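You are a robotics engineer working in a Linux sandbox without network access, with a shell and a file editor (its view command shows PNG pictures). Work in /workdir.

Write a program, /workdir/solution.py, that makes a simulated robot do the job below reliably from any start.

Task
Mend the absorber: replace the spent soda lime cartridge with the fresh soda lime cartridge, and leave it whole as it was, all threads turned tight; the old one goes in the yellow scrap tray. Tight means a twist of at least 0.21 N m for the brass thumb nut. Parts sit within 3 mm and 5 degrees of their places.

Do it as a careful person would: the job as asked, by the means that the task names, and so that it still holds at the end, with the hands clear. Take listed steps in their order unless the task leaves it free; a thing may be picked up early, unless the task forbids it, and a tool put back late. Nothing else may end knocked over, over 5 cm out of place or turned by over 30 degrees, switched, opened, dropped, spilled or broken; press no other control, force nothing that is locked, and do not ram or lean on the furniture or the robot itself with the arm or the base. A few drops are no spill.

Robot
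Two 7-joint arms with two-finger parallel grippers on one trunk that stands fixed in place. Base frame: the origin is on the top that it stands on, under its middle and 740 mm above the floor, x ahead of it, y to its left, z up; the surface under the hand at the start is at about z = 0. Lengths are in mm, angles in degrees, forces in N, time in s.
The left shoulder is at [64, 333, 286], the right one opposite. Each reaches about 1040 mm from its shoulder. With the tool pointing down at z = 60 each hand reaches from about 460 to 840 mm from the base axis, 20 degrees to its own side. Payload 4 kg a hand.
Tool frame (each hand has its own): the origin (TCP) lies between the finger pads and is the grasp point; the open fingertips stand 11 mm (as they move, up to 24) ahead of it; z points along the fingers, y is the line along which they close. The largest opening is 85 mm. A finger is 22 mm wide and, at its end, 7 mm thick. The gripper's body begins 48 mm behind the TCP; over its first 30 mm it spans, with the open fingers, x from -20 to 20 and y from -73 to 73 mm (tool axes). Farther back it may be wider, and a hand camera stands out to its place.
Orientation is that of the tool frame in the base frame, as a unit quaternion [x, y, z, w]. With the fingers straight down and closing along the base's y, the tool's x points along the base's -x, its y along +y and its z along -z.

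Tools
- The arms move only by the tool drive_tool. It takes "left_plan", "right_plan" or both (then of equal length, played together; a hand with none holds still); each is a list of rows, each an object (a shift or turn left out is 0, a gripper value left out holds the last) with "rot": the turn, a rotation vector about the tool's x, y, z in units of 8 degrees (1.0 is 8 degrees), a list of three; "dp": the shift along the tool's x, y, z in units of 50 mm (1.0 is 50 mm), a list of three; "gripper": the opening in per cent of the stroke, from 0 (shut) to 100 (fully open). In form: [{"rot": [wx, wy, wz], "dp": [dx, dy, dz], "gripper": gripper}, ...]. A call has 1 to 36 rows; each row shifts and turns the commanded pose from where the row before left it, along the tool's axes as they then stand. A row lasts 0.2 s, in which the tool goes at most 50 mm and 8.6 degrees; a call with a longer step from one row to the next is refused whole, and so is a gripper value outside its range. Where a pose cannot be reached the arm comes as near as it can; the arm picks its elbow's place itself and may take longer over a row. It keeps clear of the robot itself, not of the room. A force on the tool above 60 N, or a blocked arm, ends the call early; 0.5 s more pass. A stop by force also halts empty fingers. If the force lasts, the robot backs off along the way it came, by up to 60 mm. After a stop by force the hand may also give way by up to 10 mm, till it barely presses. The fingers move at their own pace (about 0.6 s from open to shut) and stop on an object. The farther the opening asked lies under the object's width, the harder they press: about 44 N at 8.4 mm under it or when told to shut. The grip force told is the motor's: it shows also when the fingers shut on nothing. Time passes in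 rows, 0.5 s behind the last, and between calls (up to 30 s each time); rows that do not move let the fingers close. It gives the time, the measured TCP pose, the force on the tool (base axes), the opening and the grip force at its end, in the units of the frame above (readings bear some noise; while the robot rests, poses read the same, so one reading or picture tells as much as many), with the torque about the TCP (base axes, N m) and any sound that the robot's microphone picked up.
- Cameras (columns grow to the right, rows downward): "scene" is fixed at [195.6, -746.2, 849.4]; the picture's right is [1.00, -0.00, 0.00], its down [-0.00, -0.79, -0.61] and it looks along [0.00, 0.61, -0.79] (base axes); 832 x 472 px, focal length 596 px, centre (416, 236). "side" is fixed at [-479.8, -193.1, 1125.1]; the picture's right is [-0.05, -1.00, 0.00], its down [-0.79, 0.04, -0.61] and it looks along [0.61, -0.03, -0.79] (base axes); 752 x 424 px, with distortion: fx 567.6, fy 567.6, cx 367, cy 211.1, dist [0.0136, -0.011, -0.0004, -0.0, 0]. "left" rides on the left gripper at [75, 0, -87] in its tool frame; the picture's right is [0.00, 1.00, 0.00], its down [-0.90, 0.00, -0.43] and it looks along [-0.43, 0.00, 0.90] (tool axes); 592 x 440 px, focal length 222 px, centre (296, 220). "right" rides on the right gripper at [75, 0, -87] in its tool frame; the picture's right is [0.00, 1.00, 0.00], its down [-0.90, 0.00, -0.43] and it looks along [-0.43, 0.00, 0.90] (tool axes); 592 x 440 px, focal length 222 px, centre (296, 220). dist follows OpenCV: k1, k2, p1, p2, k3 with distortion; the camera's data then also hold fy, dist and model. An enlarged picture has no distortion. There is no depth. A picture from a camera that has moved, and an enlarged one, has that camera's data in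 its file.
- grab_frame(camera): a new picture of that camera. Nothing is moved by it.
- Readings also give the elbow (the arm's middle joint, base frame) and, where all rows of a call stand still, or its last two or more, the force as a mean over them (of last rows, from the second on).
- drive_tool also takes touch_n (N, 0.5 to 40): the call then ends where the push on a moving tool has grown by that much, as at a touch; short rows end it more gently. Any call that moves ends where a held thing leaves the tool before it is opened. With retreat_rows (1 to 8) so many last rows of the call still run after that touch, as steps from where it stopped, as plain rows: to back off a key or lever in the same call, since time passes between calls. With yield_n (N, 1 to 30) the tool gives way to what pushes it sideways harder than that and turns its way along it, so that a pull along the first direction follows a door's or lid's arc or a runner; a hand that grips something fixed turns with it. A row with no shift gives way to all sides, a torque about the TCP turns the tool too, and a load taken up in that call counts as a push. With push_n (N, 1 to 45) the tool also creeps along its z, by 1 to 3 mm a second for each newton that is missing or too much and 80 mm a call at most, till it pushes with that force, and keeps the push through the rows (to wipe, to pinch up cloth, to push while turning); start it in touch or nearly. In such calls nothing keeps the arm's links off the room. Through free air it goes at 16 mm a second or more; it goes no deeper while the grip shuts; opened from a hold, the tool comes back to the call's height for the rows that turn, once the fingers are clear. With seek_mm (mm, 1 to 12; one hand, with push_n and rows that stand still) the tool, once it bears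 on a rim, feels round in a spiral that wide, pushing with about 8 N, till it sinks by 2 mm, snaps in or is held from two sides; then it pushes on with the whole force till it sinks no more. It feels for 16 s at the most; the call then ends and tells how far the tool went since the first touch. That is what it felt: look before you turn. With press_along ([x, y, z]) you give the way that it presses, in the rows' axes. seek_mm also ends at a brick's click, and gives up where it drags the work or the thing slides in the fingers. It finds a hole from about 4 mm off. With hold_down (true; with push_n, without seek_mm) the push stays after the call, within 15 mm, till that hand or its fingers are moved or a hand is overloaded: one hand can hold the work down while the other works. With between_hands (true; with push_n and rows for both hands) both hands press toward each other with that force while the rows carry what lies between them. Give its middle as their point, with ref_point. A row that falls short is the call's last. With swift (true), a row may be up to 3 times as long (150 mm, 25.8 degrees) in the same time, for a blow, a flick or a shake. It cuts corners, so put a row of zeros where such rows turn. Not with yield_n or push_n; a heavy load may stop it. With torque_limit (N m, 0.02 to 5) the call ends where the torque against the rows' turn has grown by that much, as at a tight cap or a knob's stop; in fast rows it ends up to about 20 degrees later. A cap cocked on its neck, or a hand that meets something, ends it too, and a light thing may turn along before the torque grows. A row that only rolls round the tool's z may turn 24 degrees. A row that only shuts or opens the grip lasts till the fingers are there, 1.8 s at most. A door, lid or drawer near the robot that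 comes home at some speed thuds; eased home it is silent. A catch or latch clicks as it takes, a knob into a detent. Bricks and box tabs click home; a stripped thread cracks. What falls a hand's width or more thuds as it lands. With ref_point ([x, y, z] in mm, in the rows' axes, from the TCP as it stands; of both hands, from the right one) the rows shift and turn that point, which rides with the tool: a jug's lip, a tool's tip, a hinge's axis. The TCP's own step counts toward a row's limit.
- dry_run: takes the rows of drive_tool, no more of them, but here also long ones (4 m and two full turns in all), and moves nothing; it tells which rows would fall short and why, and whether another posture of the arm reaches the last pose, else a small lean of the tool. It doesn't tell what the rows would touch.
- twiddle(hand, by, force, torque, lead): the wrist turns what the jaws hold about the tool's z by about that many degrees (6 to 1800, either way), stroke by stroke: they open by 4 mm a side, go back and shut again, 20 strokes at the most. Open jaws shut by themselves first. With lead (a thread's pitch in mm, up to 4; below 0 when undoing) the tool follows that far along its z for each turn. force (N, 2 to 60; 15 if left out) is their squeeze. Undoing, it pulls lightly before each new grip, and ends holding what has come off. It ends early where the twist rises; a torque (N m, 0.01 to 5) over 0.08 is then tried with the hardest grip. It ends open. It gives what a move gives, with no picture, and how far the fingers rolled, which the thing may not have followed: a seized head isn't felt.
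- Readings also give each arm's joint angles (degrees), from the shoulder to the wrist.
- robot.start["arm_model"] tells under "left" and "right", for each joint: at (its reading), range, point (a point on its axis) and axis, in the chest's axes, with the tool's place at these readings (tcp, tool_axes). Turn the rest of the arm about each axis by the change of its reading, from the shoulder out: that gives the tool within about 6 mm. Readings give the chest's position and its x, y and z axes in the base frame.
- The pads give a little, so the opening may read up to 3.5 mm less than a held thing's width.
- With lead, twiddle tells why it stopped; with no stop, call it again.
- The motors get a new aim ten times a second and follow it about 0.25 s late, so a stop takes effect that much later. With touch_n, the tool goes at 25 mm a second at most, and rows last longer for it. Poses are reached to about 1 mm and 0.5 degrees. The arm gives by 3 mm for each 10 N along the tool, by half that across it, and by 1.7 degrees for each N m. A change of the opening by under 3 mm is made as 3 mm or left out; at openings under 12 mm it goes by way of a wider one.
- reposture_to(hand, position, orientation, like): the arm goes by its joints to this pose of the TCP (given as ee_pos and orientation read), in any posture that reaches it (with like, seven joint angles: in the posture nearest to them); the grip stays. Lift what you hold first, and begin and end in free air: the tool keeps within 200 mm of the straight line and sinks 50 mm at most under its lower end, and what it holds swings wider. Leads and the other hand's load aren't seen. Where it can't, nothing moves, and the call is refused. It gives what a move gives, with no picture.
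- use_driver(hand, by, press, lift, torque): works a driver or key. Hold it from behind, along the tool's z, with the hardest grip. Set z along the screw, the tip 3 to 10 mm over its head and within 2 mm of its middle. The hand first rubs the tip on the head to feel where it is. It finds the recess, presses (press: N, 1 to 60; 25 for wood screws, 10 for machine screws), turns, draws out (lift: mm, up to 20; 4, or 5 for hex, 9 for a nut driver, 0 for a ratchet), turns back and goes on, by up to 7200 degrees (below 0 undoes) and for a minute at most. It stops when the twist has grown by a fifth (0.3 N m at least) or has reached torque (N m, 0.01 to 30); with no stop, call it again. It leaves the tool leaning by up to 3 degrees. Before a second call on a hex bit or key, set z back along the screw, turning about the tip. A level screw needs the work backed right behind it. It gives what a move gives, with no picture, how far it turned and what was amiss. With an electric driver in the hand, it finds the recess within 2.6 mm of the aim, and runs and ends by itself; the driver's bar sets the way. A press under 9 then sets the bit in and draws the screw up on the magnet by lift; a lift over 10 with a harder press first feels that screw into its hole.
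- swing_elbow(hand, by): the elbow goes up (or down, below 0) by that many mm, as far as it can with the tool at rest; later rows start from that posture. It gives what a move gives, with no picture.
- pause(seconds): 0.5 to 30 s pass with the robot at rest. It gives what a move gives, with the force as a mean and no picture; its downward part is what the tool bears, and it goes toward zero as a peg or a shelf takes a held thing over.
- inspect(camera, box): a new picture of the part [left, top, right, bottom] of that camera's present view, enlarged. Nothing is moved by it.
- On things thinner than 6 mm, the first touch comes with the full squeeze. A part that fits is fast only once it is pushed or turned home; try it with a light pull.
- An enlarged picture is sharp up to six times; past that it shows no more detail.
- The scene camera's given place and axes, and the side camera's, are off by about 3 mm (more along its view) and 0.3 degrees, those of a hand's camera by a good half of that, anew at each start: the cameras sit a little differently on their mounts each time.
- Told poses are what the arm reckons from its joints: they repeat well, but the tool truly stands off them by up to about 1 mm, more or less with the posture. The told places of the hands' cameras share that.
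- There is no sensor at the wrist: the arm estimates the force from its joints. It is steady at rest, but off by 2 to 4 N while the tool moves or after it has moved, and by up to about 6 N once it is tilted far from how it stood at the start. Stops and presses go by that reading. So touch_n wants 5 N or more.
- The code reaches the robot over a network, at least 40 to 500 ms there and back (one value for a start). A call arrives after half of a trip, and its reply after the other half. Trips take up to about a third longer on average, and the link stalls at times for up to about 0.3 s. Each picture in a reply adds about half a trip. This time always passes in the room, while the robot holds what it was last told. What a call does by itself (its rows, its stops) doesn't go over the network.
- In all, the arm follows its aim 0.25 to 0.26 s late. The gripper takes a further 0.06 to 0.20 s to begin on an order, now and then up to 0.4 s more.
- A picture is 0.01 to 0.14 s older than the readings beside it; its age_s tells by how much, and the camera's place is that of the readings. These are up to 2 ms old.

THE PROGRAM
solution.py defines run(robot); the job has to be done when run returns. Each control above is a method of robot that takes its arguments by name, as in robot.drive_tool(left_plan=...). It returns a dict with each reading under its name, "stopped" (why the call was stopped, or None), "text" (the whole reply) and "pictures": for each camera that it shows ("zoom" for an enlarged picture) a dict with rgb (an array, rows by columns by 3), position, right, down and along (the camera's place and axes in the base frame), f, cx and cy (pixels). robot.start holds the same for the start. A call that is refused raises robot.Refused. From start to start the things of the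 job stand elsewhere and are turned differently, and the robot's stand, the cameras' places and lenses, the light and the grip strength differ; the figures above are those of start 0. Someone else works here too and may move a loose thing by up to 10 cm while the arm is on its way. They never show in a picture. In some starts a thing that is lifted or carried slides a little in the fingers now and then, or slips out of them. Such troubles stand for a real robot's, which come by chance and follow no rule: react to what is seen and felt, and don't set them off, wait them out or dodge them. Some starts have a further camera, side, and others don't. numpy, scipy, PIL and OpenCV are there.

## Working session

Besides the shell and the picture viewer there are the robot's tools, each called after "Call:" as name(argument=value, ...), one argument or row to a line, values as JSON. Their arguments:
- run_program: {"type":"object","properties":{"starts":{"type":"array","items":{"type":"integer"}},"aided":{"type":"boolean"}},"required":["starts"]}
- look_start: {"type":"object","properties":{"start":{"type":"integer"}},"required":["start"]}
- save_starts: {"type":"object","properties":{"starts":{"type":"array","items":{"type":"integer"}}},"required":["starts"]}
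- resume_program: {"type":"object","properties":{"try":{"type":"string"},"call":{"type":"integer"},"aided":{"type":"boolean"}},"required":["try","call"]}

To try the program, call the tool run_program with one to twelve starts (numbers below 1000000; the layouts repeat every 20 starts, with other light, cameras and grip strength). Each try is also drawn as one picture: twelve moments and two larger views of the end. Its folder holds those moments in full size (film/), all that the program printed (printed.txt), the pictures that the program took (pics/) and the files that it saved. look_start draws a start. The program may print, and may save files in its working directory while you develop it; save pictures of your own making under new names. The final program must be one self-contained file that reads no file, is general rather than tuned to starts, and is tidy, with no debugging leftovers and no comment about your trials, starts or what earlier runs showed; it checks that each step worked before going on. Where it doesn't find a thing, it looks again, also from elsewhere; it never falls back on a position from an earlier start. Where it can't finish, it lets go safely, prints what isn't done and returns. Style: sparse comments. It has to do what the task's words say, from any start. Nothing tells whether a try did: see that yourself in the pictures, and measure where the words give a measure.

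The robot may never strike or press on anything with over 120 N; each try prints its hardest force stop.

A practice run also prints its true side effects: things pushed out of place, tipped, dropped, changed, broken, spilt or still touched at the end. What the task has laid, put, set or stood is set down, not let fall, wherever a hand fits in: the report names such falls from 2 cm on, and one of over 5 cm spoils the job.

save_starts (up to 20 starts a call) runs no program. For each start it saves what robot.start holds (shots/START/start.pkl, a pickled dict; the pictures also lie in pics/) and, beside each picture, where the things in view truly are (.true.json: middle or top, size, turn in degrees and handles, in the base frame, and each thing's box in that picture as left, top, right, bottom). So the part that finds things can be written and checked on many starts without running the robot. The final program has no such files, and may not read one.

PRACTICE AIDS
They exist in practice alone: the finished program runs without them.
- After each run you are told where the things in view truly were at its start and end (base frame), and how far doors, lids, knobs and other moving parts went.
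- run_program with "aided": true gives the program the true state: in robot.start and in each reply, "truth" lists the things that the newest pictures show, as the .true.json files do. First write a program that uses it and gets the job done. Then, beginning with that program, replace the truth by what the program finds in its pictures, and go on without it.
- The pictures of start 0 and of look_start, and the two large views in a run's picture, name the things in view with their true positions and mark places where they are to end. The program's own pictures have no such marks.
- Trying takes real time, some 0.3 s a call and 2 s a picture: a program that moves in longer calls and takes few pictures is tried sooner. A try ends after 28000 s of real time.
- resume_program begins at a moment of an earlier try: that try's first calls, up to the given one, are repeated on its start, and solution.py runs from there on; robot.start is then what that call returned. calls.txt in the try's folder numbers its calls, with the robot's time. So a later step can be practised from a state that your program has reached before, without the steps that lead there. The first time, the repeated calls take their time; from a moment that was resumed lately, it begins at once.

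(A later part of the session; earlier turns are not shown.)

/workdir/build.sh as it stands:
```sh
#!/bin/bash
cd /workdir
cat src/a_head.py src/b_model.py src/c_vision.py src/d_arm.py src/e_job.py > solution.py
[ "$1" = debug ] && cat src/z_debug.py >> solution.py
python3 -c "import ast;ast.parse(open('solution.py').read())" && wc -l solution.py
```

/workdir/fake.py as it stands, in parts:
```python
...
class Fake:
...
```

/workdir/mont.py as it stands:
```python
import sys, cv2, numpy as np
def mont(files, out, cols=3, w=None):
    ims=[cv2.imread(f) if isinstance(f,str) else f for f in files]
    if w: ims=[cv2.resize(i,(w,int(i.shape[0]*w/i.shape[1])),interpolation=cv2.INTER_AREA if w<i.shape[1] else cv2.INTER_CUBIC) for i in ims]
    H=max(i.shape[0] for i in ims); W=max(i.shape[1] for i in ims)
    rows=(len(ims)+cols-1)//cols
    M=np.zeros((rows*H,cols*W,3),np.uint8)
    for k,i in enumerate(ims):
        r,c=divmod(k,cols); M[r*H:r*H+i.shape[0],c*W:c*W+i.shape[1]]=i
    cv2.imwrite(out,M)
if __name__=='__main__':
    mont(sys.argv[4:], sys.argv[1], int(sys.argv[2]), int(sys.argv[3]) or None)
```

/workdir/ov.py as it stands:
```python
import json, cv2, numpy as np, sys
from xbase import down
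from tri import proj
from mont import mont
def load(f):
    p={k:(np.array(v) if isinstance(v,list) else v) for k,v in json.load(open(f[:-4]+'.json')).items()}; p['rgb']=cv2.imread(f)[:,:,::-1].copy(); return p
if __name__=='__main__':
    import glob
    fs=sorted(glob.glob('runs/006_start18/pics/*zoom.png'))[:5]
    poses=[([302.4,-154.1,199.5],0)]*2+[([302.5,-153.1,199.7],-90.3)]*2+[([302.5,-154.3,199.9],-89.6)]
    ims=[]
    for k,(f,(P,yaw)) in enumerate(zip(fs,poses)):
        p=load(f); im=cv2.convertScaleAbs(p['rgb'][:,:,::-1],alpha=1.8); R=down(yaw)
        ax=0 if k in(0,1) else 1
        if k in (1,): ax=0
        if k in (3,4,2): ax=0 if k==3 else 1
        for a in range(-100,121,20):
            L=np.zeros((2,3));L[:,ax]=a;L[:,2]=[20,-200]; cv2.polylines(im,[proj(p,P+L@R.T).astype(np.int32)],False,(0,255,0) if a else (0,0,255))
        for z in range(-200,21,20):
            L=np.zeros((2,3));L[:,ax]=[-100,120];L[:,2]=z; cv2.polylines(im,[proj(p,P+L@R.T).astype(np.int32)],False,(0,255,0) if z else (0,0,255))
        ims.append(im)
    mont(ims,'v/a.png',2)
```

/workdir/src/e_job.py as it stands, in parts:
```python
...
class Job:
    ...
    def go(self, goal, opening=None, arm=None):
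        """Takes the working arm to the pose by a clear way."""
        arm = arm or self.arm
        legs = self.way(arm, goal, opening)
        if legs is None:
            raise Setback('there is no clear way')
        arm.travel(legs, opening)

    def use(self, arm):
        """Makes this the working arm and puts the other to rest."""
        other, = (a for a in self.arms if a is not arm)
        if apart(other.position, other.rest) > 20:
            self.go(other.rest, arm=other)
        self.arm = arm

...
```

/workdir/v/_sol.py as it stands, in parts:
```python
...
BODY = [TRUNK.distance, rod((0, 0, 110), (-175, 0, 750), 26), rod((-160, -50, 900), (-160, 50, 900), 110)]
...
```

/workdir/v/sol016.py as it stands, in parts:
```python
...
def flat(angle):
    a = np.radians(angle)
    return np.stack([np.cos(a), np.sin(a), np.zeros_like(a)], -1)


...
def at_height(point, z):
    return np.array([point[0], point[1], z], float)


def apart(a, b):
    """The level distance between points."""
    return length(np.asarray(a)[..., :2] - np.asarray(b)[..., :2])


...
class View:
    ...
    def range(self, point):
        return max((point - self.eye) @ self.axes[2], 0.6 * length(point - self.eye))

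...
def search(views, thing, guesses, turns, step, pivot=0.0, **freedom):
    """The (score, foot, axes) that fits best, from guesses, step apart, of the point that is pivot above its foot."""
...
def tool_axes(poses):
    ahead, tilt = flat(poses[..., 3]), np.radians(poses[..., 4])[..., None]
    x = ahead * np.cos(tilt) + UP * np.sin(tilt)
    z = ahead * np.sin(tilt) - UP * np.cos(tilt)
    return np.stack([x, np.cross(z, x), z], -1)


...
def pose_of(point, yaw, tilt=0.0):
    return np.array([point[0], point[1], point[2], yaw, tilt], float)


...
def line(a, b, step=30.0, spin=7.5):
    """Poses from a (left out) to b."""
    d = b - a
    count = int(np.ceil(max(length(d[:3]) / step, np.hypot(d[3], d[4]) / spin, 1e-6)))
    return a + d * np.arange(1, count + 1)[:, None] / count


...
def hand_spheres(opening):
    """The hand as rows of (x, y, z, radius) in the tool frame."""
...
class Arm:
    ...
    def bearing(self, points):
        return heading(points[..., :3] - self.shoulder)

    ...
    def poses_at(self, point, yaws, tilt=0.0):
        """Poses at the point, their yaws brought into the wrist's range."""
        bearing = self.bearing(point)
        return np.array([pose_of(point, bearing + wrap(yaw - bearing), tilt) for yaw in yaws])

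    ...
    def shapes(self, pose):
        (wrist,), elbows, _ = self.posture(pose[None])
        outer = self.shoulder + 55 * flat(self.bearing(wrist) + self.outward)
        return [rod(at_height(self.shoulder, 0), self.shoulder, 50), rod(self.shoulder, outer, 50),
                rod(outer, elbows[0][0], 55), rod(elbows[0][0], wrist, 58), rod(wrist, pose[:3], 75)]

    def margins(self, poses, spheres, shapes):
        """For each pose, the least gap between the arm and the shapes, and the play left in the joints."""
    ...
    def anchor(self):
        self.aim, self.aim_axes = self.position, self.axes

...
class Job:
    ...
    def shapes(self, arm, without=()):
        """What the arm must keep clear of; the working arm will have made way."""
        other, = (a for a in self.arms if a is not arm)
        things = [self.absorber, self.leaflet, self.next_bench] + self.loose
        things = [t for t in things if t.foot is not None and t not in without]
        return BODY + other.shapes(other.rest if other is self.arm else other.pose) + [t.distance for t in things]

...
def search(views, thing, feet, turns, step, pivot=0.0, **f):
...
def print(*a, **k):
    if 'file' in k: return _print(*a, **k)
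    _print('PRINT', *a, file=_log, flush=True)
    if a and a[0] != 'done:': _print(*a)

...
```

```bash
cd /workdir && python3 -c "
import pickle, numpy as np
np.set_printoptions(suppress=True, precision=2)
s=pickle.load(open('shots/10/start.pkl','rb'))
for side in ('left','right'):
    m=s['arm_model'][side]
    for k in m: print(side,k,m[k])
print(s['chest position'])
"; cat fake.py
```

```text
left at [45.1, 36.78, -1.52, 47.62, 0.94, 95.55, 133.81]
left range [[-175.0, 175.0], [-126.0, 126.0], [-175.0, 175.0], [2.0, 145.0], [-175.0, 175.0], [-117.0, 117.0], [-175.0, 175.0]]
left point [[60.0, 330.0, -128.3], [63.8, 333.8, 0.0], [157.2, 249.1, 168.5], [241.6, 155.4, 337.1], [380.5, 1.2, 357.6], [453.3, -75.0, 367.9], [453.3, -75.2, 200.5]]
left axis [[0.0, 0.0, -1.0], [0.7083, 0.7059, 0.0], [0.4227, -0.4242, 0.8009], [0.7231, 0.6906, -0.0159], [0.6885, -0.7186, 0.0977], [0.7221, 0.6918, 0.0005], [0.0011, -0.0004, -1.0]]
left slides [False, False, False, False, False, False, False]
left tcp [453.5, -75.2, 58.4]
left tool_axes [[-1.0, 0.0006, -0.0011], [0.0006, 1.0, -0.0004], [0.0011, -0.0004, -1.0]]
right at [-19.78, 19.59, 23.34, 81.97, -7.72, 80.04, -136.73]
right range [[-175.0, 175.0], [-126.0, 126.0], [-175.0, 175.0], [2.0, 145.0], [-175.0, 175.0], [-117.0, 117.0], [-175.0, 175.0]]
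right point [[60.0, -330.0, -128.3], [58.2, -335.1, 0.0], [122.4, -364.9, 198.2], [193.0, -384.1, 395.6], [346.7, -520.1, 358.6], [422.8, -591.4, 340.3], [422.8, -591.3, 172.8]]
right axis [[0.0, 0.0, 1.0], [0.3384, 0.941, 0.0], [-0.3155, 0.1135, -0.9421], [0.662, 0.7376, -0.1329], [-0.7173, 0.6749, 0.1733], [0.6852, 0.7284, -0.0006], [0.0007, 0.0002, 1.0]]
right slides [False, False, False, False, False, False, False]
right tcp [422.7, -591.4, 30.8]
right tool_axes [[-1.0, -0.0004, 0.0007], [-0.0004, 1.0, -0.0002], [-0.0007, -0.0002, -1.0]]
[-0.1, 0.2, 285.8]
"""Kinematic stand-in: true vision, exact moves, min-norm IK."""
import pickle, json, glob, sys, time, traceback, numpy as np
src=''.join(open(f'src/{n}.py').read() for n in 'a_head b_model c_vision d_arm e_job'.split())
open('v/_sol.py','w').write(src); sys.path.insert(0,'v')
import _sol as S
from _sol import *
np.set_printoptions(suppress=True, precision=0, linewidth=200)
def truth(i):
    T={}
    for f in glob.glob(f'shots/{i}/pics/*.true.json'):
        for t in json.load(open(f))['things']:
            if t['name']=='leaflet' and t['yaw']>0: continue
            T[t['name']]=t
    return T
class Kin:
    def __init__(s,start,side):
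        M=start['arm_model'][side]; c=np.array(start['chest position'])
        s.P=np.array(M['point'])+c; s.AX=np.array(M['axis']); s.Q0=np.array(M['at'],float); s.TCP=np.array(M['tcp'])+c; s.R0=np.array(M['tool_axes']).T
        s.q=s.Q0.copy(); s.x,s.R=s.fk(s.q)[2:]; s.w=85.; s.held=None; s.lim=np.array(M['range'],float)
    def fk(s,q):
        R=np.eye(3); t=np.zeros(3); ps=[];ax=[]
        for p,a,d in zip(s.P,s.AX,q-s.Q0):
            ps.append(R@p+t); ax.append(R@a); T=turn(a*d); t=t+R@(p-T@p); R=R@T
        return np.array(ps),np.array(ax),R@s.TCP+t,R@s.R0
    def ik(s):
        for it in range(3):
            p,a,x,R=s.fk(s.q); J=np.vstack([np.cross(a,x-p).T/1000,a.T])
            e=np.r_[(s.x-x)/1000,Rotation.from_matrix(s.R@R.T).as_rotvec()]
            s.q=s.q+np.degrees(J.T@np.linalg.solve(J@J.T+1e-6*np.eye(6),e))
        s.J=J; s.pts=p
    def swing(s,by):
        s.ik(); z0=s.pts[3][2]
        for _ in range(60):
            n=np.linalg.svd(s.J)[2][-1]; z=s.pts[3][2]; d=s.fk(s.q+0.1*n)[0][3][2]-z
            s.q=s.q+2*n*np.sign(d*by); s.ik()
            if abs(s.pts[3][2]-z0)>=abs(by) or (s.pts[3][2]-z)*np.sign(by)<0.02: break
class Fake:
    class Refused(Exception): pass
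    def __init__(s,i):
        s.start=pickle.load(open(f'shots/{i}/start.pkl','rb')); s.T=truth(i); s.k={a:Kin(s.start,a) for a in ('left','right')}; s.t=0; s.calls=0; s.pics=0; s.swings=0
        s.worst=(1e9,''); s.job=None; s.step=''; s.qmax=np.zeros(7); s.turned={}
        for k in s.k.values(): k.ik()
    def reply(s,stopped=None,text=''):
        s.calls+=1; s.t+=0.4; r=dict(t=s.t,stopped=stopped,text=text)
        for a,k in s.k.items():
            r.update({a+'_ee_pos':k.x.copy(),a+'_orientation':Rotation.from_matrix(k.R).as_quat(),a+'_gripper_width':k.w,a+'_grip_force':30 if k.held else 0,a+'_joint angles':k.q.copy(),a+'_elbow':k.pts[3],a+'_wrist_force':np.zeros(3),a+'_moment':np.zeros(3)})
        return r
    def check(s,a,k):
        p=k.pts; t=np.linspace(0,1,8)[:,None]; pts=np.vstack([p[2]+t*(p[3]-p[2]),p[3]+t*(p[5]-p[3]),p[5]+0.6*t*(k.x-p[5])])
        o=s.k['left' if a=='right' else 'right'].pts; ox=s.k['left' if a=='right' else 'right'].x
        sh=dict(mast=BODY[1],head=BODY[2],up=rod(o[1],o[3],48),fore=rod(o[3],o[5],48),hand=rod(o[5],ox,48),base=rod(o[0]*(1,1,0),o[1],48))
        for n,f in sh.items():
            g=f(pts).min()-46
            if g<s.worst[0]: s.worst=(round(g),n,a,s.step[:18])
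        s.qmax=np.maximum(s.qmax,abs(k.q))
    def drive_tool(s,left_plan=None,right_plan=None,touch_n=None,push_n=None,seek_mm=None,press_along=None,torque_limit=None):
        a='left' if left_plan else 'right'; k=s.k[a]; rows=left_plan or right_plan; assert 1<=len(rows)<=36
        s.t+=0.5
        for r in rows:
            dp=np.array(r.get('dp',[0,0,0]))*50; rot=np.array(r.get('rot',[0,0,0]))*8
            assert length(dp)<=50.01 and (length(rot)<=8.6 or (abs(rot[:2]).max()==0 and length(rot)<=24)),r
            s.t+=max(0.2,length(dp)/25 if touch_n else 0)
            x=k.x+k.R@dp
            if k.held:
                h=k.held; foot=x+h.off; R=k.R@turn(rot); onstud=h in s.job.nuts and min(apart(foot,s.job.seat(n).foot) for n in s.job.nuts)<3
                if onstud:
                    s.turned[h]=s.turned.get(h,0)-rot[2]
                    if s.turned[h]<2350 and dp[2]<-1 and touch_n: return s.reply('touch')
                floor=THREAD_Z if onstud else s.job.seat(h).foot[2] if apart(foot,s.C)<3 else 4 if s.job.tray.distance(at_height(foot,10))<0 else 0
                if touch_n and dp[2]>0 and foot[2]<floor: k.x=x+(floor-foot[2])*UP; s.true[h]=k.x+h.off; k.ik(); return s.reply('touch')
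                s.true[h]=foot.copy(); s.yaw[h]=s.yaw[h]+heading(R[:,1])-heading(k.R[:,1])
            k.x=x; k.R=k.R@turn(rot); k.ik(); s.check(a,k)
            if 'gripper' in r:
                assert 0<=r['gripper']<=100
                k.w=r['gripper']*0.85; k.held=None; s.t+=0.5*(len(r)==1)
                for p in s.job.loose[1:]:
                    if length(s.true[p]+p.hold*UP-k.x)<6 and k.w<p.width: k.w=p.width-1; k.held=p; p.off=s.true[p]-k.x
        return s.reply()
    def swing_elbow(s,hand,by): s.k[hand].swing(by); s.t+=2; s.swings+=1; return s.reply()
    def twiddle(s,hand,by,lead,force,torque):
        k=s.k[hand]; k.w=41; s.t+=12
        for n in s.job.nuts:
            if apart(s.true[n],k.x)<3: s.true[n][2]=NUT_Z
        k.R=k.R@turn(60*UP); k.ik(); return s.reply(None,'rose to the torque')
    def inspect(s,camera,box):
        s.pics+=1; s.t+=0.3; r=s.reply(); r['pictures']={'zoom':s.start['pictures'][camera]}; return r
def go(i,verbose=False):
    rb=Fake(i); job=rb.job=Job(rb); T=rb.T; C=rb.C=at_height(T['clamp lid']['centre'],0); yaw=T['clamp lid']['yaw']; A=turn(yaw*UP)
    rb.true={job.absorber:C,job.tray:at_height(T['yellow scrap tray']['top'],0),job.fresh:at_height(T['fresh soda lime cartridge']['centre'],0),job.spent:C+30*UP,job.ring:C+90*UP,job.lid:C+102*UP,
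      job.nuts[0]:C-54*A[:,0]+114*UP,job.nuts[1]:C+54*A[:,0]+114*UP,job.leaflet:np.array(T['leaflet']['centre'])}
    rb.yaw={t:yaw for t in rb.true}; rb.yaw[job.tray]=T['yellow scrap tray']['yaw']; rb.yaw[job.leaflet]=T['leaflet']['yaw']
    def fsearch(views,thing,feet,turns,step,*a,**k):
        ok=apart(feet,rb.true[thing]).min()<3*step
        return (0.9 if ok else 0), rb.true[thing].copy(), turn(rb.yaw[thing]*UP)@(turn((60,0,0)) if thing is job.leaflet else np.eye(3))
    S.search=fsearch; S.refine=lambda v,t,f,a,s,*r,**k:(0.9,f,a); S.fit=lambda d,s,r:np.zeros(len(s)); S.locate_clamp=lambda v,m,f,a:(0.9,f,a,np.zeros(3)); View.agreement=lambda *a:1; View.tinted=lambda s,p,t:np.ones(p.shape[:-1]); View.usual_chroma=lambda *a:np.zeros(2)
    log=[]; put=Job.put
    def lput(self,place,pose):
        log.append(f'{self.arm.load.name[:4]}{self.arm.side[0].upper()}>{place.kind[:2]}'+(str((place.foot-C)@A)[1:-4].replace('.','') if place.kind=='table' else '')+(f't{pose[4]:.0f}' if abs(pose[4])>1 else '')); put(self,place,pose)
    job.put=lput.__get__(job)
    sn=Job.straddle_nut
    def lsn(self,n): r=sn(self,n); log.append(f'h{r[1]:.0f}'); return r
    job.straddle_nut=lsn.__get__(job)
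    t0=time.process_time(); res='ok'
    try:
        for name,step in job.steps():
            rb.step=name; step()
            if verbose: print(name,round(rb.t))
        job.withdraw()
    except (Trouble,Setback) as e: res=f'FAIL {name}: {e}'
    except Exception: res='EXC'; traceback.print_exc()
    print(i,res,'t',round(rb.t),'cpu',round(time.process_time()-t0),'calls',rb.calls,'pics',rb.pics,'sw',rb.swings,'worst',rb.worst,'q',rb.qmax[[1,2,3,5,6]]); print('   ',' '.join(' '.join(log).split()),flush=True)
    return job
if __name__=='__main__':
    for i in map(int,sys.argv[1:]): go(i)
```

```bash
cd /workdir && cat solution.py | head -40; cat runs/017_start10/printed.txt | cut -c1-400 | head -40; cat runs/017_start10/log.txt 2>/dev/null | head
```

```text
def run(robot):
    s = robot.start
    print({k: s[k] for k in s if 'joint' in k or 'elbow' in k or 'pos' in k})
    def t(r): return ' | '.join(l[:260] for l in r['text'].split('\n') if not l.startswith(('t:', 'left_', 'right_', 'chest', 'hardest', 'stops so', 'truth')))
    for name, dp in dict(up=[0, 0, -0.5], px=[0.5, 0, 0], py=[0, 0.5, 0], my=[0, -0.5, 0]).items():
        print(name, t(robot.dry_run(left_plan=[{'dp': dp}] * 5))[:700])
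    r = robot.drive_tool(left_plan=[{'dp': [0, 0, -0.5]}] * 4); print(r['left_ee_pos'], r['left_joint angles'], t(r))
    for name, dp in dict(up=[0, 0, -0.5], px=[0.5, 0, 0], py=[0, 0.5, 0], down=[0, 0, 0.2]).items():
        print(name, t(robot.dry_run(left_plan=[{'dp': dp}] * 3))[:500])
    robot.grab_frame(camera='scene')
{'left_ee_pos': [169.0, -297.2, 54.1], 'left_joint angles': [85.3, 58.2, 12.5, 59.6, -12.0, 63.3, -73.0], 'left_elbow': [95.0, -26.9, 506.0], 'right_ee_pos': [60.0, -629.8, 400.6], 'right_joint angles': [-43.4, -4.2, 43.5, 92.3, 2.9, 90.8, -133.1], 'right_elbow': [36.1, -316.9, 706.0], 'chest position': [-0.1, 0.2, 285.8]}
up left hand would fall short: row 3, 4, 5 (row 3: the arm would meet the other arm; short by 22.0 mm and 0.0 degrees; no clear posture reaches the last pose from here; it does with the tool turned by [-15.0, 0.0, 0.0] degrees about the base axes)
px every row is in reach
py left hand would fall short: row 1, 2, 3, 4, 5 (row 1: the arm would meet the robot's body; short by 23.0 mm and 0.0 degrees; no clear posture reaches the last pose from here; it does with the tool turned by [-15.0, 0.0, 0.0] degrees about the base axes)
my every row is in reach
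[168.6, -296.0, 107.9] [85.3, 54.6, 12.8, 57.0, -11.2, 69.5, -73.6] left hand out of reach, approached as far as the arm can: row 3 (row 3: the arm would meet the other arm; short by 22.0 mm and 0.0 degrees) | left joints allow a turn about the tool's z of: [30.0, -70.0]
up left hand would fall short: row 1, 2, 3 (row 1: the arm would meet the other arm; short by 25.0 mm and 0.0 degrees; no clear posture reaches the last pose from here; it does with the tool turned by [-15.0, 0.0, 0.0] degrees about the base axes)
px every row is in reach
py left hand would fall short: row 1, 2, 3 (row 1: the arm would meet the robot's body; short by 25.0 mm and 0.0 degrees; another posture of the arm reaches the last pose)
down every row is in reach
```

```bash
cd /workdir && ./build.sh && cat >> solution.py <<'EOF'


def run(robot):
    import pickle, re
    job = Job(robot)
    arm, other = job.arms
    job.use(arm)
    job.go(arm.poses_at(np.array([250., -200, 330]), [arm.bearing(np.array([250., -200, 330]))])[0], 72)
    out = []
    def probe(tag, a, b):
        arm.anchor()
        poses = np.vstack([a, line(a, b, 8)])[:36]
        rows, p, R = [], arm.position, arm.axes
        for point, axes in zip(poses[:, :3], tool_axes(poses)):
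            rows.append({'dp': (R.T @ (point - p) / 50).tolist(), 'rot': (Rotation.from_matrix(R.T @ axes).as_rotvec(degrees=True) / 8).tolist()})
            p, R = point, axes
        try:
            r = robot.dry_run(left_plan=rows)
        except robot.Refused as e:
            print('refused', e); return
        t = ' | '.join(l[:260] for l in r['text'].split('\n') if not l.startswith(('t:', 'left_', 'right_', 'chest', 'hardest', 'stops so', 'truth')))
        out.append((tag, poses, t))
    for z in (25, 110, 200):
        for phi in (10, 50, 90):
            for roll in (-120, -60, 0, 60, 120):
                a, b = (at_height(other.shoulder + r * flat(phi), z) for r in (260, 60))
                yaw = arm.bearing((a + b) / 2) + roll
                probe('other', pose_of(a, yaw), pose_of(b, yaw))
        for phi in (-70, -30):
            for roll in (-120, -60, 0, 60, 120):
                a, b = (at_height(r * flat(phi), z) for r in (270, 70))
                yaw = arm.bearing((a + b) / 2) + roll
                probe('trunk', pose_of(a, yaw), pose_of(b, yaw))
    pickle.dump((out, {k: v for k, v in job.link.reading.items() if k != 'pictures'}), open('probe.pkl', 'wb'))
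    print(len(out))
EOF
```

```text
1605 solution.py
```

Call:
run_program(
  starts=[10],
)

```text
start 10: the program ran to its end; ended at 32 s after 78 calls; force stops 0; side effects: none; picture: runs/018_start10/film.png
truly, at the start (base frame, mm): fresh soda lime cartridge middle [135.0, -67.0, 34.0], turned 11.0 degrees; seal ring middle [242.0, -224.0, 96.0], turned -45.0 degrees; clamp lid middle [242.0, -224.0, 116.0], turned -45.0 degrees; brass thumb nut middle [204.0, -186.0, 121.0], turned -45.0 degrees; brass thumb nut middle [281.0, -262.0, 121.0], turned -45.0 degrees; spent soda lime cartridge middle [242.0, -224.0, 64.0], turned -45.0 degrees; yellow scrap tray top [359.0, -470.0, 4.0], turned -45.0 degrees; leaflet middle [349.0, 5.0, 133.0], turned -44.0 degrees; scrap tray middle [359.0, -470.0, 15.0], turned -45.0 degrees
truly, at the end (base frame, mm): fresh soda lime cartridge middle [135.0, -67.0, 34.0], turned 11.0 degrees; seal ring middle [242.0, -224.0, 96.0], turned -45.0 degrees; clamp lid middle [242.0, -224.0, 116.0], turned -45.0 degrees; brass thumb nut middle [204.0, -186.0, 121.0], turned -45.0 degrees; brass thumb nut middle [281.0, -262.0, 121.0], turned -45.0 degrees; spent soda lime cartridge middle [242.0, -224.0, 64.0], turned -45.0 degrees; yellow scrap tray top [359.0, -470.0, 4.0], turned -45.0 degrees; leaflet middle [349.0, 5.0, 133.0], turned -44.0 degrees; scrap tray middle [359.0, -470.0, 15.0], turned -45.0 degrees
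75
```

```bash
cd /workdir && cat > tprobe.py <<'EOF'
import pickle, re, sys, numpy as np
from fake import *
out, rd = pickle.load(open('runs/018_start10/probe.pkl','rb'))
rb=Fake(10); job=Job(rb); job.link.reading.update(rd); arm, other = job.arms
print(rd['right_joint angles'], rd['right_elbow'])
sp=hand_spheres(72)
for tag, poses, t in out:
    m=re.search(r'fall short: row ([\d, ]+).*?\(row \d+: ([^;]*);', t)
    if not m: print(tag, 'none', poses[0], t[:60]); continue
    rows=[int(x) for x in m.group(1).replace(' ','').split(',') if x]
    k=rows[0]-1
    tail=[r for r in rows if all(q in rows for q in range(r, rows[-1]+1))][0]-1
    p=poses[tail:tail+1]
    sh=other.shapes(other.rest)
    g=[arm.margins(p,sp,[s])[0,0] for s in sh+BODY[:2]]
    print(tag,k,tail,p[0],'roll',arm.roll(p),'r',apart(p[0],other.shoulder).round(),'gaps',np.array(g),'min',round(min(g)),'play',arm.margins(p,sp,[])[0,1].round(),m.group(2)[-22:])
EOF
python3 tprobe.py
```

```text
[-43.2, -4.3, 43.6, 92.5, 2.8, 90.7, -133.1] [34.8, -316.9, 706.0]
other 16 16 [ 190. -307.   25. -196.    0.] roll [-118.] r 132.0 gaps [-12.  29.  57. 228. 217. 219.  76.] min -12 play 60.0  meet the robot's body
other 16 16 [ 190. -307.   25. -136.    0.] roll [-58.] r 132.0 gaps [-10.  29.  57. 228. 217. 225.  76.] min -10 play 60.0  meet the robot's body
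other 17 17 [ 182. -308.   25.  -76.    0.] roll [3.] r 124.0 gaps [  2.  21.  50. 227. 213. 225.  73.] min 2 play 60.0  meet the robot's body
other 19 19 [ 166. -311.   25.  -16.    0.] roll [65.] r 108.0 gaps [  7.   7.  37. 224. 205. 225.  66.] min 7 play 60.0 uld meet the other arm
other 19 19 [ 166. -311.   25.   44.    0.] roll [125.] r 108.0 gaps [  7.   7.  37. 224. 205. 225.  66.] min 7 play 55.0 uld meet the other arm
other 18 18 [ 134. -241.   25. -199.    0.] roll [-117.] r 116.0 gaps [ -2.  14.  33. 223. 264. 144.  49.] min -2 play 55.0  meet the robot's body
other 14 14 [ 155. -216.   25. -139.    0.] roll [-59.] r 148.0 gaps [ -9.  44.  64. 226. 292. 131.  59.] min -9 play 49.0  meet the robot's body
other 17 17 [ 140. -235.   25.  -79.    0.] roll [3.] r 124.0 gaps [ -7.  21.  40. 223. 271. 164.  51.] min -7 play 54.0  meet the robot's body
other 18 18 [ 134. -241.   25.  -19.    0.] roll [63.] r 116.0 gaps [ -2.  14.  33. 223. 264. 157.  49.] min -2 play 55.0  meet the robot's body
other 19 19 [ 129. -247.   25.   41.    0.] roll [124.] r 108.0 gaps [  7.   7.  25. 222. 257. 155.  46.] min 7 play 56.0  meet the robot's body
other 0 20 [  60. -230.   25. -210.    0.] roll [-120.] r 100.0 gaps [-11.  -1.  -8. 220. 268. 117.   4.] min -11 play 51.0  meet the robot's body
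other 0 19 [  60. -222.   25. -150.    0.] roll [-60.] r 108.0 gaps [-11.   7.  -0. 222. 276. 107.   3.] min -11 play 48.0  meet the robot's body
other 15 15 [  60. -190.   25.  -90.    0.] roll [0.] r 140.0 gaps [-20.  36.  29. 230. 308. 102.   3.] min -20 play 39.0  meet the robot's body
other 19 19 [  60. -222.   25.  -30.    0.] roll [60.] r 108.0 gaps [-11.   7.  -0. 222. 276. 123.   3.] min -11 play 48.0  meet the robot's body
other 0 19 [  60. -222.   25.   30.    0.] roll [120.] r 108.0 gaps [ -3.   7.  -0. 222. 276. 107.   3.] min -3 play 48.0  meet the robot's body
trunk 0 0 [  92. -254.   25. -210.    0.] roll [-123.] r 83.0 gaps [-40. -16.  -8. 217. 246. 139.  25.] min -40 play 57.0 uld meet the other arm
trunk 0 0 [  92. -254.   25. -150.    0.] roll [-63.] r 83.0 gaps [-55. -16.  -8. 217. 246. 147.  25.] min -55 play 58.0 uld meet the other arm
trunk 0 0 [  92. -254.   25.  -90.    0.] roll [-3.] r 83.0 gaps [-61. -16.  -8. 217. 246. 172.  25.] min -61 play 58.0 uld meet the other arm
trunk 0 24 [ 27. -73.  25. -30.   0.] roll [65.] r 259.0 gaps [124. 149. 138. 272. 282. -26.  -9.] min -26 play 10.0  meet the robot's body
trunk 0 21 [ 35. -96.  25.  30.   0.] roll [123.] r 235.0 gaps [117. 127. 116. 263. 289. -14.  -6.] min -14 play 15.0 uld meet the other arm
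trunk 21 21 [  88.  -51.   25. -198.    0.] roll [-112.] r 280.0 gaps [158. 173. 170. 254. 254. -29. -24.] min -29 play 4.0  meet the robot's body
trunk 21 21 [  88.  -51.   25. -138.    0.] roll [-52.] r 280.0 gaps [140. 168. 170. 266. 266. -34.   9.] min -34 play 4.0  meet the robot's body
trunk 23 23 [ 74. -43.  25. -78.   0.] roll [10.] r 287.0 gaps [131. 173. 173. 260. 260. -30.  15.] min -30 play 2.0  meet the robot's body
trunk none [ 234. -135.   25.  -18.    0.] every row is in reach
trunk 21 21 [ 88. -51.  25.  42.   0.] roll [128.] r 280.0 gaps [173. 173. 170. 242. 242. -34.   9.] min -34 play 4.0  meet the robot's body
other 15 15 [ 198. -305.  110. -196.    0.] roll [-118.] r 140.0 gaps [ -4.   2.  49. 183. 215. 242.  91.] min -4 play 48.0 uld meet the other arm
other 16 16 [ 190. -307.  110. -136.    0.] roll [-58.] r 132.0 gaps [-10.  -4.  43. 181. 211. 237.  88.] min -10 play 48.0 uld meet the other arm
other 17 17 [ 182. -308.  110.  -76.    0.] roll [3.] r 124.0 gaps [  2.  34.  42. 179. 207. 246.  85.] min 2 play 48.0  meet the robot's body
other 19 19 [ 166. -311.  110.  -16.    0.] roll [65.] r 108.0 gaps [ 12.  18.  26. 174. 199. 239.  79.] min 12 play 48.0  meet the robot's body
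other 20 20 [ 158. -312.  110.   44.    0.] roll [125.] r 100.0 gaps [  6.  10.  18. 172. 195. 234.  76.] min 6 play 48.0  meet the robot's body
other 18 18 [ 134. -241.  110. -199.    0.] roll [-117.] r 116.0 gaps [ -2.  11.  22. 178. 259. 165.  58.] min -2 play 60.0  meet the robot's body
other 14 14 [ 155. -216.  110. -139.    0.] roll [-59.] r 148.0 gaps [ -9.  14.  50. 189. 284. 142.  69.] min -9 play 60.0 uld meet the other arm
other 16 16 [ 145. -229.  110.  -79.    0.] roll [2.] r 132.0 gaps [  0.   6.  38. 183. 270. 175.  64.] min 0 play 60.0 uld meet the other arm
other 18 18 [ 134. -241.  110.  -19.    0.] roll [63.] r 116.0 gaps [ -2.  26.  22. 178. 259. 165.  58.] min -2 play 60.0  meet the robot's body
other 19 19 [ 129. -247.  110.   41.    0.] roll [124.] r 108.0 gaps [  8.  18.  14. 175. 252. 165.  56.] min 8 play 56.0  meet the robot's body
other 0 19 [  60. -222.  110. -210.    0.] roll [-120.] r 108.0 gaps [ -3.  18.  -7. 178. 271. 133.  24.] min -7 play 60.0  meet the robot's body
other 19 19 [  60. -222.  110. -150.    0.] roll [-60.] r 108.0 gaps [-11. -16. -19. 178. 271. 130.  24.] min -19 play 60.0 uld meet the other arm
other 14 14 [  60. -182.  110.  -90.    0.] roll [0.] r 148.0 gaps [-12.  16.  14. 195. 311. 121.  26.] min -12 play 60.0 uld meet the other arm
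other 18 18 [  60. -214.  110.  -30.    0.] roll [60.] r 116.0 gaps [ -4.   1.   0. 181. 279. 126.  25.] min -4 play 60.0 uld meet the other arm
other 19 19 [  60. -222.  110.   30.    0.] roll [120.] r 108.0 gaps [ -3.  18.  -7. 178. 271. 130.  24.] min -7 play 60.0  meet the robot's body
trunk 0 0 [  92. -254.  110. -210.    0.] roll [-123.] r 83.0 gaps [-40.  -7. -18. 170. 240. 169.  37.] min -40 play 57.0 uld meet the other arm
trunk 0 0 [  92. -254.  110. -150.    0.] roll [-63.] r 83.0 gaps [-55. -40. -20. 170. 240. 164.  37.] min -55 play 60.0 uld meet the other arm
trunk 0 0 [  92. -254.  110.  -90.    0.] roll [-3.] r 83.0 gaps [-61. -43. -18. 170. 240. 187.  37.] min -61 play 60.0 uld meet the other arm
trunk 0 0 [  92. -254.  110.  -30.    0.] roll [57.] r 83.0 gaps [-40.  -7. -18. 170. 240. 169.  37.] min -40 play 60.0 uld meet the other arm
trunk 0 24 [ 27. -73. 110.  30.   0.] roll [125.] r 259.0 gaps [140. 166. 135. 257. 267.  -1. -12.] min -12 play 38.0 uld meet the other arm
trunk 23 23 [  74.  -43.  110. -198.    0.] roll [-110.] r 287.0 gaps [166. 189. 170. 247. 247.   4. -27.] min -27 play 32.0  meet the robot's body
trunk 25 25 [  61.  -35.  110. -138.    0.] roll [-48.] r 295.0 gaps [157. 158. 155. 251. 251. -25.  -8.] min -25 play 31.0  meet the robot's body
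trunk none [ 234. -135.  110.  -78.    0.] every row is in reach
trunk none [ 234. -135.  110.  -18.    0.] every row is in reach
trunk 25 25 [ 61. -35. 110.  42.   0.] roll [132.] r 295.0 gaps [187. 205. 175. 223. 223. -25.  -8.] min -25 play 31.0  meet the robot's body
other 14 14 [ 206. -304.  200. -196.    0.] roll [-119.] r 148.0 gaps [  7.   7.  44. 125. 220. 255. 107.] min 7 play 24.0 uld meet the other arm
other 18 18 [ 174. -310.  200. -136.    0.] roll [-56.] r 116.0 gaps [ -7.  -7.  15. 107. 176. 256.  96.] min -7 play 24.0 uld meet the other arm
other 17 17 [ 182. -308.  200.  -76.    0.] roll [3.] r 124.0 gaps [  2.   4.  30. 112. 181. 256.  99.] min 2 play 24.0 uld meet the other arm
other 18 18 [ 174. -310.  200.  -16.    0.] roll [64.] r 116.0 gaps [ 20.  20.  22. 107. 203. 256.  96.] min 20 play 24.0 uld meet the other arm
other 19 19 [ 166. -311.  200.   44.    0.] roll [125.] r 108.0 gaps [ 14.  14.  14. 104. 199. 256.  93.] min 14 play 24.0 uld meet the other arm
other 17 17 [ 140. -235.  200. -199.    0.] roll [-117.] r 124.0 gaps [  6.   7.  19. 107. 266. 188.  77.] min 6 play 60.0 uld meet the other arm
other 13 13 [ 160. -210.  200. -139.    0.] roll [-60.] r 156.0 gaps [ -1.  -1.  30. 125. 268. 168.  88.] min -1 play 60.0 uld meet the other arm
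other 19 19 [ 129. -247.  200.  -79.    0.] roll [4.] r 108.0 gaps [  5.   6.   3. 100. 225. 223.  71.] min 3 play 60.0 uld meet the other arm
other 17 17 [ 140. -235.  200.  -19.    0.] roll [63.] r 124.0 gaps [  6.   7.  19. 107. 266. 188.  77.] min 6 play 60.0 uld meet the other arm
other 18 18 [ 134. -241.  200.   41.    0.] roll [123.] r 116.0 gaps [ 16.  16.  11. 103. 259. 188.  74.] min 11 play 57.0 uld meet the other arm
other 19 19 [  60. -222.  200. -210.    0.] roll [-120.] r 108.0 gaps [ -3.  -7. -13.  98. 271. 162.  44.] min -13 play 60.0 uld meet the other arm
other 18 18 [  60. -214.  200. -150.    0.] roll [-60.] r 116.0 gaps [  4.   3. -22. 101. 265. 155.  43.] min -22 play 60.0 uld meet the other arm
other 13 13 [  60. -174.  200.  -90.    0.] roll [0.] r 156.0 gaps [ -4.  -4.  10. 123. 288. 148.  46.] min -4 play 60.0 uld meet the other arm
other 19 19 [  60. -222.  200.  -30.    0.] roll [60.] r 108.0 gaps [ -3.  -7. -13.  98. 257. 162.  44.] min -13 play 60.0 uld meet the other arm
other 18 18 [  60. -214.  200.   30.    0.] roll [120.] r 116.0 gaps [  4.   6.  -6. 101. 279. 155.  43.] min -6 play 60.0 uld meet the other arm
trunk 0 0 [  92. -254.  200. -210.    0.] roll [-123.] r 83.0 gaps [-40. -35. -28.  89. 240. 195.  55.] min -40 play 57.0 uld meet the other arm
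trunk 0 0 [  92. -254.  200. -150.    0.] roll [-63.] r 83.0 gaps [-17. -40. -43.  89. 224. 192.  55.] min -43 play 60.0 uld meet the other arm
trunk 0 0 [  92. -254.  200.  -90.    0.] roll [-3.] r 83.0 gaps [-38. -38. -30.  89. 214. 222.  55.] min -38 play 60.0 uld meet the other arm
trunk 0 0 [  92. -254.  200.  -30.    0.] roll [57.] r 83.0 gaps [-40. -35. -28.  89. 231. 195.  55.] min -40 play 60.0 uld meet the other arm
trunk 0 0 [  92. -254.  200.   30.    0.] roll [117.] r 83.0 gaps [ -9.  -9. -28.  89. 240. 192.  55.] min -28 play 60.0 uld meet the other arm
trunk none [ 234. -135.  200. -198.    0.] every row is in reach
trunk none [ 234. -135.  200. -138.    0.] every row is in reach
trunk none [ 234. -135.  200.  -78.    0.] every row is in reach
trunk none [ 234. -135.  200.  -18.    0.] every row is in reach
trunk none [ 234. -135.  200.   42.    0.] every row is in reach
```

```bash
cd /workdir && grep -n "fresh" runs/016_start5/log.txt | cut -c1-190 | tail -42 | head -34
```

```text
599:  STUDY fresh cartridge False [ 191.5 -133.0  103.1] lean0 true ([51.0, -334.0, -706.0], 0)
600:   S161 fresh cartridge v2 score 0.40 [ 205.3 -124.4   30.0] yaw0.0 lean0.0 cpu1.3 true [51.0, -334.0] z-740.0 yaw49.0 tilt0
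601:   S162 fresh cartridge v2 score 0.31 [ 187.7 -152.5   58.1] yaw-30.0 lean90.0 cpu10.4 true [51.0, -334.0] z-740.0 yaw49.0 tilt0
602:> study fresh cartridge
614:   S163 fresh cartridge v3 score 0.42 [ 207.7 -117.9   24.6] yaw-1.1 lean1.8 cpu0.6 true [51.0, -334.0] z-740.0 yaw49.0 tilt0
624:  STUDY fresh cartridge False [ 205.3 -124.4   64.0] lean0 true ([51.0, -334.0, -706.0], 0)
627:   S172 fresh cartridge v1 score 0.29 [181.2 -87.4  60.0] yaw0.0 lean0.0 cpu0.9 true [51.0, -334.0] z-740.0 yaw49.0 tilt0
628:   S173 fresh cartridge v1 score 0.39 [192.0 -14.0  58.1] yaw45.0 lean90.0 cpu7.5 true [51.0, -334.0] z-740.0 yaw49.0 tilt0
629:> study fresh cartridge
639:   S174 fresh cartridge v3 score 0.31 [218.4 -16.1  -7.3] yaw0.2 lean1.3 cpu0.6 true [51.0, -334.0] z-740.0 yaw49.0 tilt0
649:  STUDY fresh cartridge False [216.0 -38.0  58.1] lean0 true ([51.0, -334.0, -706.0], 0)
650:   S183 fresh cartridge v3 score 0.33 [ 208.4 -110.8   30.0] yaw0.0 lean0.0 cpu1.9 true [51.0, -334.0] z-740.0 yaw49.0 tilt0
651:   S184 fresh cartridge v3 score 0.23 [199.5 -96.7  58.1] yaw45.0 lean90.0 cpu17.5 true [51.0, -334.0] z-740.0 yaw49.0 tilt0
652:> study fresh cartridge
663:   S185 fresh cartridge v3 score 0.40 [ 204.4 -112.7   28.6] yaw4.7 lean1.5 cpu0.6 true [51.0, -334.0] z-740.0 yaw49.0 tilt0
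673:  STUDY fresh cartridge False [ 208.4 -110.8   64.0] lean0 true ([51.0, -334.0, -706.0], 0)
678:   S194 fresh cartridge v1 score 0.42 [195.4 -92.1  60.0] yaw0.0 lean0.0 cpu0.5 true [51.0, -334.0] z-740.0 yaw49.0 tilt0
679:   S195 fresh cartridge v1 score 0.00 [-94.8 161.9  28.1] yaw-45.0 lean90.0 cpu3.2 true [51.0, -334.0] z-740.0 yaw49.0 tilt0
680:> study fresh cartridge
689:   S196 fresh cartridge v3 score 0.36 [ 206.4 -111.5   38.2] yaw-0.1 lean2.7 cpu0.6 true [51.0, -334.0] z-740.0 yaw49.0 tilt0
699:  STUDY fresh cartridge False [195.4 -92.1  94.0] lean0 true ([51.0, -334.0, -706.0], 0)
700:   S205 fresh cartridge v3 score 0.15 [208.7 -52.4  30.0] yaw0.0 lean0.0 cpu1.8 true [51.0, -334.0] z-740.0 yaw49.0 tilt0
701:   S206 fresh cartridge v3 score 0.19 [ 156.1 -115.8   88.1] yaw15.4 lean90.0 cpu14.9 true [51.0, -334.0] z-740.0 yaw49.0 tilt0
708:   S207 fresh cartridge v1 score 0.39 [ 402.5 -214.5    0.0] yaw0.0 lean0.0 cpu0.9 true [51.0, -334.0] z-740.0 yaw49.0 tilt0
709:   S208 fresh cartridge v1 score 0.24 [-154.9  133.8   28.1] yaw60.0 lean90.0 cpu5.4 true [51.0, -334.0] z-740.0 yaw49.0 tilt0
710:> study fresh cartridge
721:   S209 fresh cartridge v3 score 0.38 [ 405.7 -207.9  -31.2] yaw-0.1 lean1.5 cpu0.6 true [51.0, -334.0] z-740.0 yaw49.0 tilt0
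731:  STUDY fresh cartridge False [ 402.5 -214.5   34.0] lean0 true ([51.0, -334.0, -706.0], 0)
732:   S218 fresh cartridge v3 score 0.18 [265.5 -64.2  30.0] yaw0.0 lean0.0 cpu1.9 true [51.0, -334.0] z-740.0 yaw49.0 tilt0
733:   S219 fresh cartridge v3 score 0.23 [234.9 -53.2  58.1] yaw45.0 lean90.0 cpu15.8 true [51.0, -334.0] z-740.0 yaw49.0 tilt0
737:   S220 fresh cartridge v1 score 0.20 [ 384.9 -223.9    0.0] yaw0.0 lean0.0 cpu0.9 true [51.0, -334.0] z-740.0 yaw49.0 tilt0
738:   S221 fresh cartridge v1 score 0.26 [ 363.4 -249.9   28.1] yaw-45.0 lean90.0 cpu5.8 true [51.0, -334.0] z-740.0 yaw49.0 tilt0
739:   S222 fresh cartridge v3 score 0.19 [211.2 -13.1  30.0] yaw0.0 lean0.0 cpu1.8 true [51.0, -334.0] z-740.0 yaw49.0 tilt0
740:   S223 fresh cartridge v3 score 0.17 [ 388.1 -263.0   28.1] yaw-15.0 lean90.0 cpu14.6 true [51.0, -334.0] z-740.0 yaw49.0 tilt0
```

```bash
cd /workdir && grep -n "PRINT\|STUDY" runs/016_start11/log.txt | cut -c1-200 | tail -8; grep -n "PRINT\|STUDY" runs/016_start16/log.txt | cut -c1-200 | tail -8; cat sv.py; cat tip.py | head -60
```

```text
352:  STUDY clamp lid True [ 98.1 171.1  14.2] lean0 true ([98.0, 171.0, 15.0], 0)
385:PRINT done: put the lid back
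447:PRINT done: run the first nut down
465:PRINT thumb nut: LET GO
496:  STUDY thumb nut False [309.7 216.6 124.7] lean34 true ([309.0, 220.0, 122.0], 0)
522:  STUDY thumb nut True [ 62.8 271.3  13.4] lean89 true ([63.0, 270.0, 14.0], 90)
523:PRINT Stopped: there is no room to pick the thumb nut up. Not done: run the second nut down; tighten the second nut; tighten the first nut; check the second nut
529:PRINT cpu 71
318:  STUDY seal ring True [278.9  19.4   6.0] lean0 true ([279.0, 20.0, 6.0], 0)
354:PRINT done: put the seal ring back
385:PRINT done: put the lid back
402:PRINT thumb nut: LET GO
433:  STUDY thumb nut False [ 325.3 -271.2   17.4] lean0 true ([227.0, -282.0, 8.0], 0)
464:  STUDY thumb nut True [ 251.4 -203.1   13.4] lean90 true ([252.0, -203.0, 14.0], 90)
465:PRINT Stopped: there is no room to pick the thumb nut up. Not done: run the first nut down; run the second nut down; tighten the second nut; tighten the first nut; check the second nut
471:PRINT cpu 69
"""Shows saved searches: python3 sv.py cols RUN:k ..."""
import pickle, sys, glob, json, time, numpy as np
src=''.join(open(f'src/{n}.py').read() for n in 'a_head b_model c_vision d_arm e_job'.split())
exec(src)
from mont import mont
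from ov import load
np.set_printoptions(suppress=True, precision=2, linewidth=200)
class Rb: pass
rb=Rb(); rb.start=pickle.load(open('shots/0/start.pkl','rb')); J=Job(rb)
TH={t.name:t for t in J.loose+[J.absorber,J.leaflet]}
def get(run,k):
    d=pickle.load(open(f'runs/{run}/s{k:03d}.pkl','rb')); pics=[]
    for p in d['pics']:
        if isinstance(p,dict): p=dict(p); p['rgb']=cv2.imdecode(p['rgb'],1)
        else: p=pic(run,p)
        pics.append(p)
    d['pics']=pics; d['views']=[View(p,s,d['table']) for p,s in zip(pics,d['shifts'])]; d['thing']=TH[d['name']]
    for v,sc in zip(d['views'],d.get('screens',[])): v.screens=sc
    return d
def pic(run,call):
    calls=[l.split() for l in open(f'runs/{run}/calls.txt')]; ins=[int(c[0]) for c in calls if c[3]=='inspect']
    return load(sorted(glob.glob(f'runs/{run}/pics/*zoom.png'))[ins.index(call)])
def draw(p,v,pts=None,col=(0,255,0),im=None):
    if im is None: im=cv2.convertScaleAbs(p['rgb'][:,:,::-1],alpha=1.25)
    for q in v.project(pts) if pts is not None else []:
        if abs(q).max()<5000: cv2.circle(im,tuple(((q+0.5)*16-8).astype(int)),14,col,-1,cv2.LINE_AA,4)
    return im
def show(d,r=None,label=''):
    sc,foot,axes=r or d['r']; ims=[]
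    for p,v in zip(d['pics'],d['views']):
        pts,_=d['thing'].model.outline((v.eye-foot)@axes); im=draw(p,v,foot+pts[::2]@axes.T)
        cv2.putText(im,f"{label} {d['name']} {sc:.2f}",(5,20),0,0.6,(0,0,255),2); ims.append(cv2.resize(im,(592,440)))
    return ims
if __name__=='__main__':
    ims=[]
    for a in sys.argv[2:]:
        run,ks=a.split(':')
        for k in ks.split(','): ims+=show(get(run,int(k)),label=k)
    mont(ims,'v/a.png',int(sys.argv[1]))
"""Kinematic check: parts fallen at random places; how many relays right them?"""
from fake import *
import fake, collections
tot=collections.Counter()
def setpose(arm,pose):
    r=arm.link.reading; r[arm.side+'_ee_pos']=pose[:3].copy(); r[arm.side+'_orientation']=Rotation.from_matrix(tool_axes(pose)).as_quat()
    q=np.array(r[arm.side+'_joint angles'],float); q[6]=arm.roll(pose)*arm.roll_sign; r[arm.side+'_joint angles']=q
def analyse(i,n=2):
    rng=np.random.default_rng(i); bring=Job.bring; out=[]
    def b(self,part,target=None):
        if target and part is not self.lid and part is not self.ring:
            foot,axes,reading,arm0=part.foot.copy(),part.axes.copy(),dict(self.link.reading),self.arm
            for lean in [90]*n+[180]*(part in self.nuts):
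                while True:
                    far=self.tray.foot if part is self.spent else foot; p=at_height(self.absorber.foot+rng.uniform(0.3,1)*(far-self.absorber.foot)+rng.normal(0,45,3),0)
                    part.axes=turn(lean*flat(rng.uniform(0,360))); part.foot=p; part.foot=part.foot+p-part.base
                    if min(s(part.rims).min() for s in self.shapes(self.main,[part])+self.main.shapes(self.main.rest)[:1])>8: break
                log=[]; t0=time.process_time()
                try:
                    while part.fallen:
                        if len(log)>4: raise Trouble('loop')
                        arm,pose=self.fallen_grip(part)
                        if arm is not self.arm: setpose(self.arm,self.arm.rest); self.arm=arm
                        setpose(arm,pose); arm.take_up(part); setpose(arm,raised(pose,25)); part.foot=part.foot+25*UP; self.link.reading[arm.side+'_gripper_width']=part.width
                        try: place,put=self.put_plan(target() if part is self.spent else None)
                        finally: arm.load=None
                        part.axes=tool_axes(put)@arm.axes.T@part.axes; setpose(arm,raised(put,40)); l=part.lean
                        log.append(f'{arm.side[0]}{part.width:.0f}:{pose[4]:.0f}>{put[4]:.0f}={l:.0f}')
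                        if place.kind=='tray': break
                        h=heading(part.axes[:,2]); part.axes=turn(90*round(l/90)*flat(h+90)); part.foot=part.foot+place.foot-part.base
                    tot[part.name[:3],lean,len(log)]+=1
                except Trouble as e:
                    names=['trunk','mast','head','base','o','u','f','h']+[t.name[:7] for t in [self.absorber,self.leaflet]+self.loose if t is not part]
                    g=[s(part.rims).min() for s in self.shapes(self.main,[part])]; j=int(np.argmin(g))
                    tot[part.name[:3],lean,'fail']+=1; log.append(f'FAIL {str(e)[-14:]} {names[j]}{g[j]:.0f}')
                if len(log)>1+(lean==180) or 'FAIL' in log[-1]: out.append(f'{part.name[:3]}{lean} {p[:2]} '+' '.join(log)+f' cpu{time.process_time()-t0:.0f}')
                self.link.reading=dict(reading); self.arm=arm0
            part.foot,part.axes,part.width=foot,axes,part.girth
        return bring(self,part,target)
    Job.bring=b
    import io,contextlib
    try:
        with contextlib.redirect_stdout(io.StringIO()): fake.go(i)
    finally: Job.bring=bring
    for o in out: print(i,o,flush=True)
for i in map(int,sys.argv[1:]): analyse(i)
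print(sorted(tot.items(),key=str))
```

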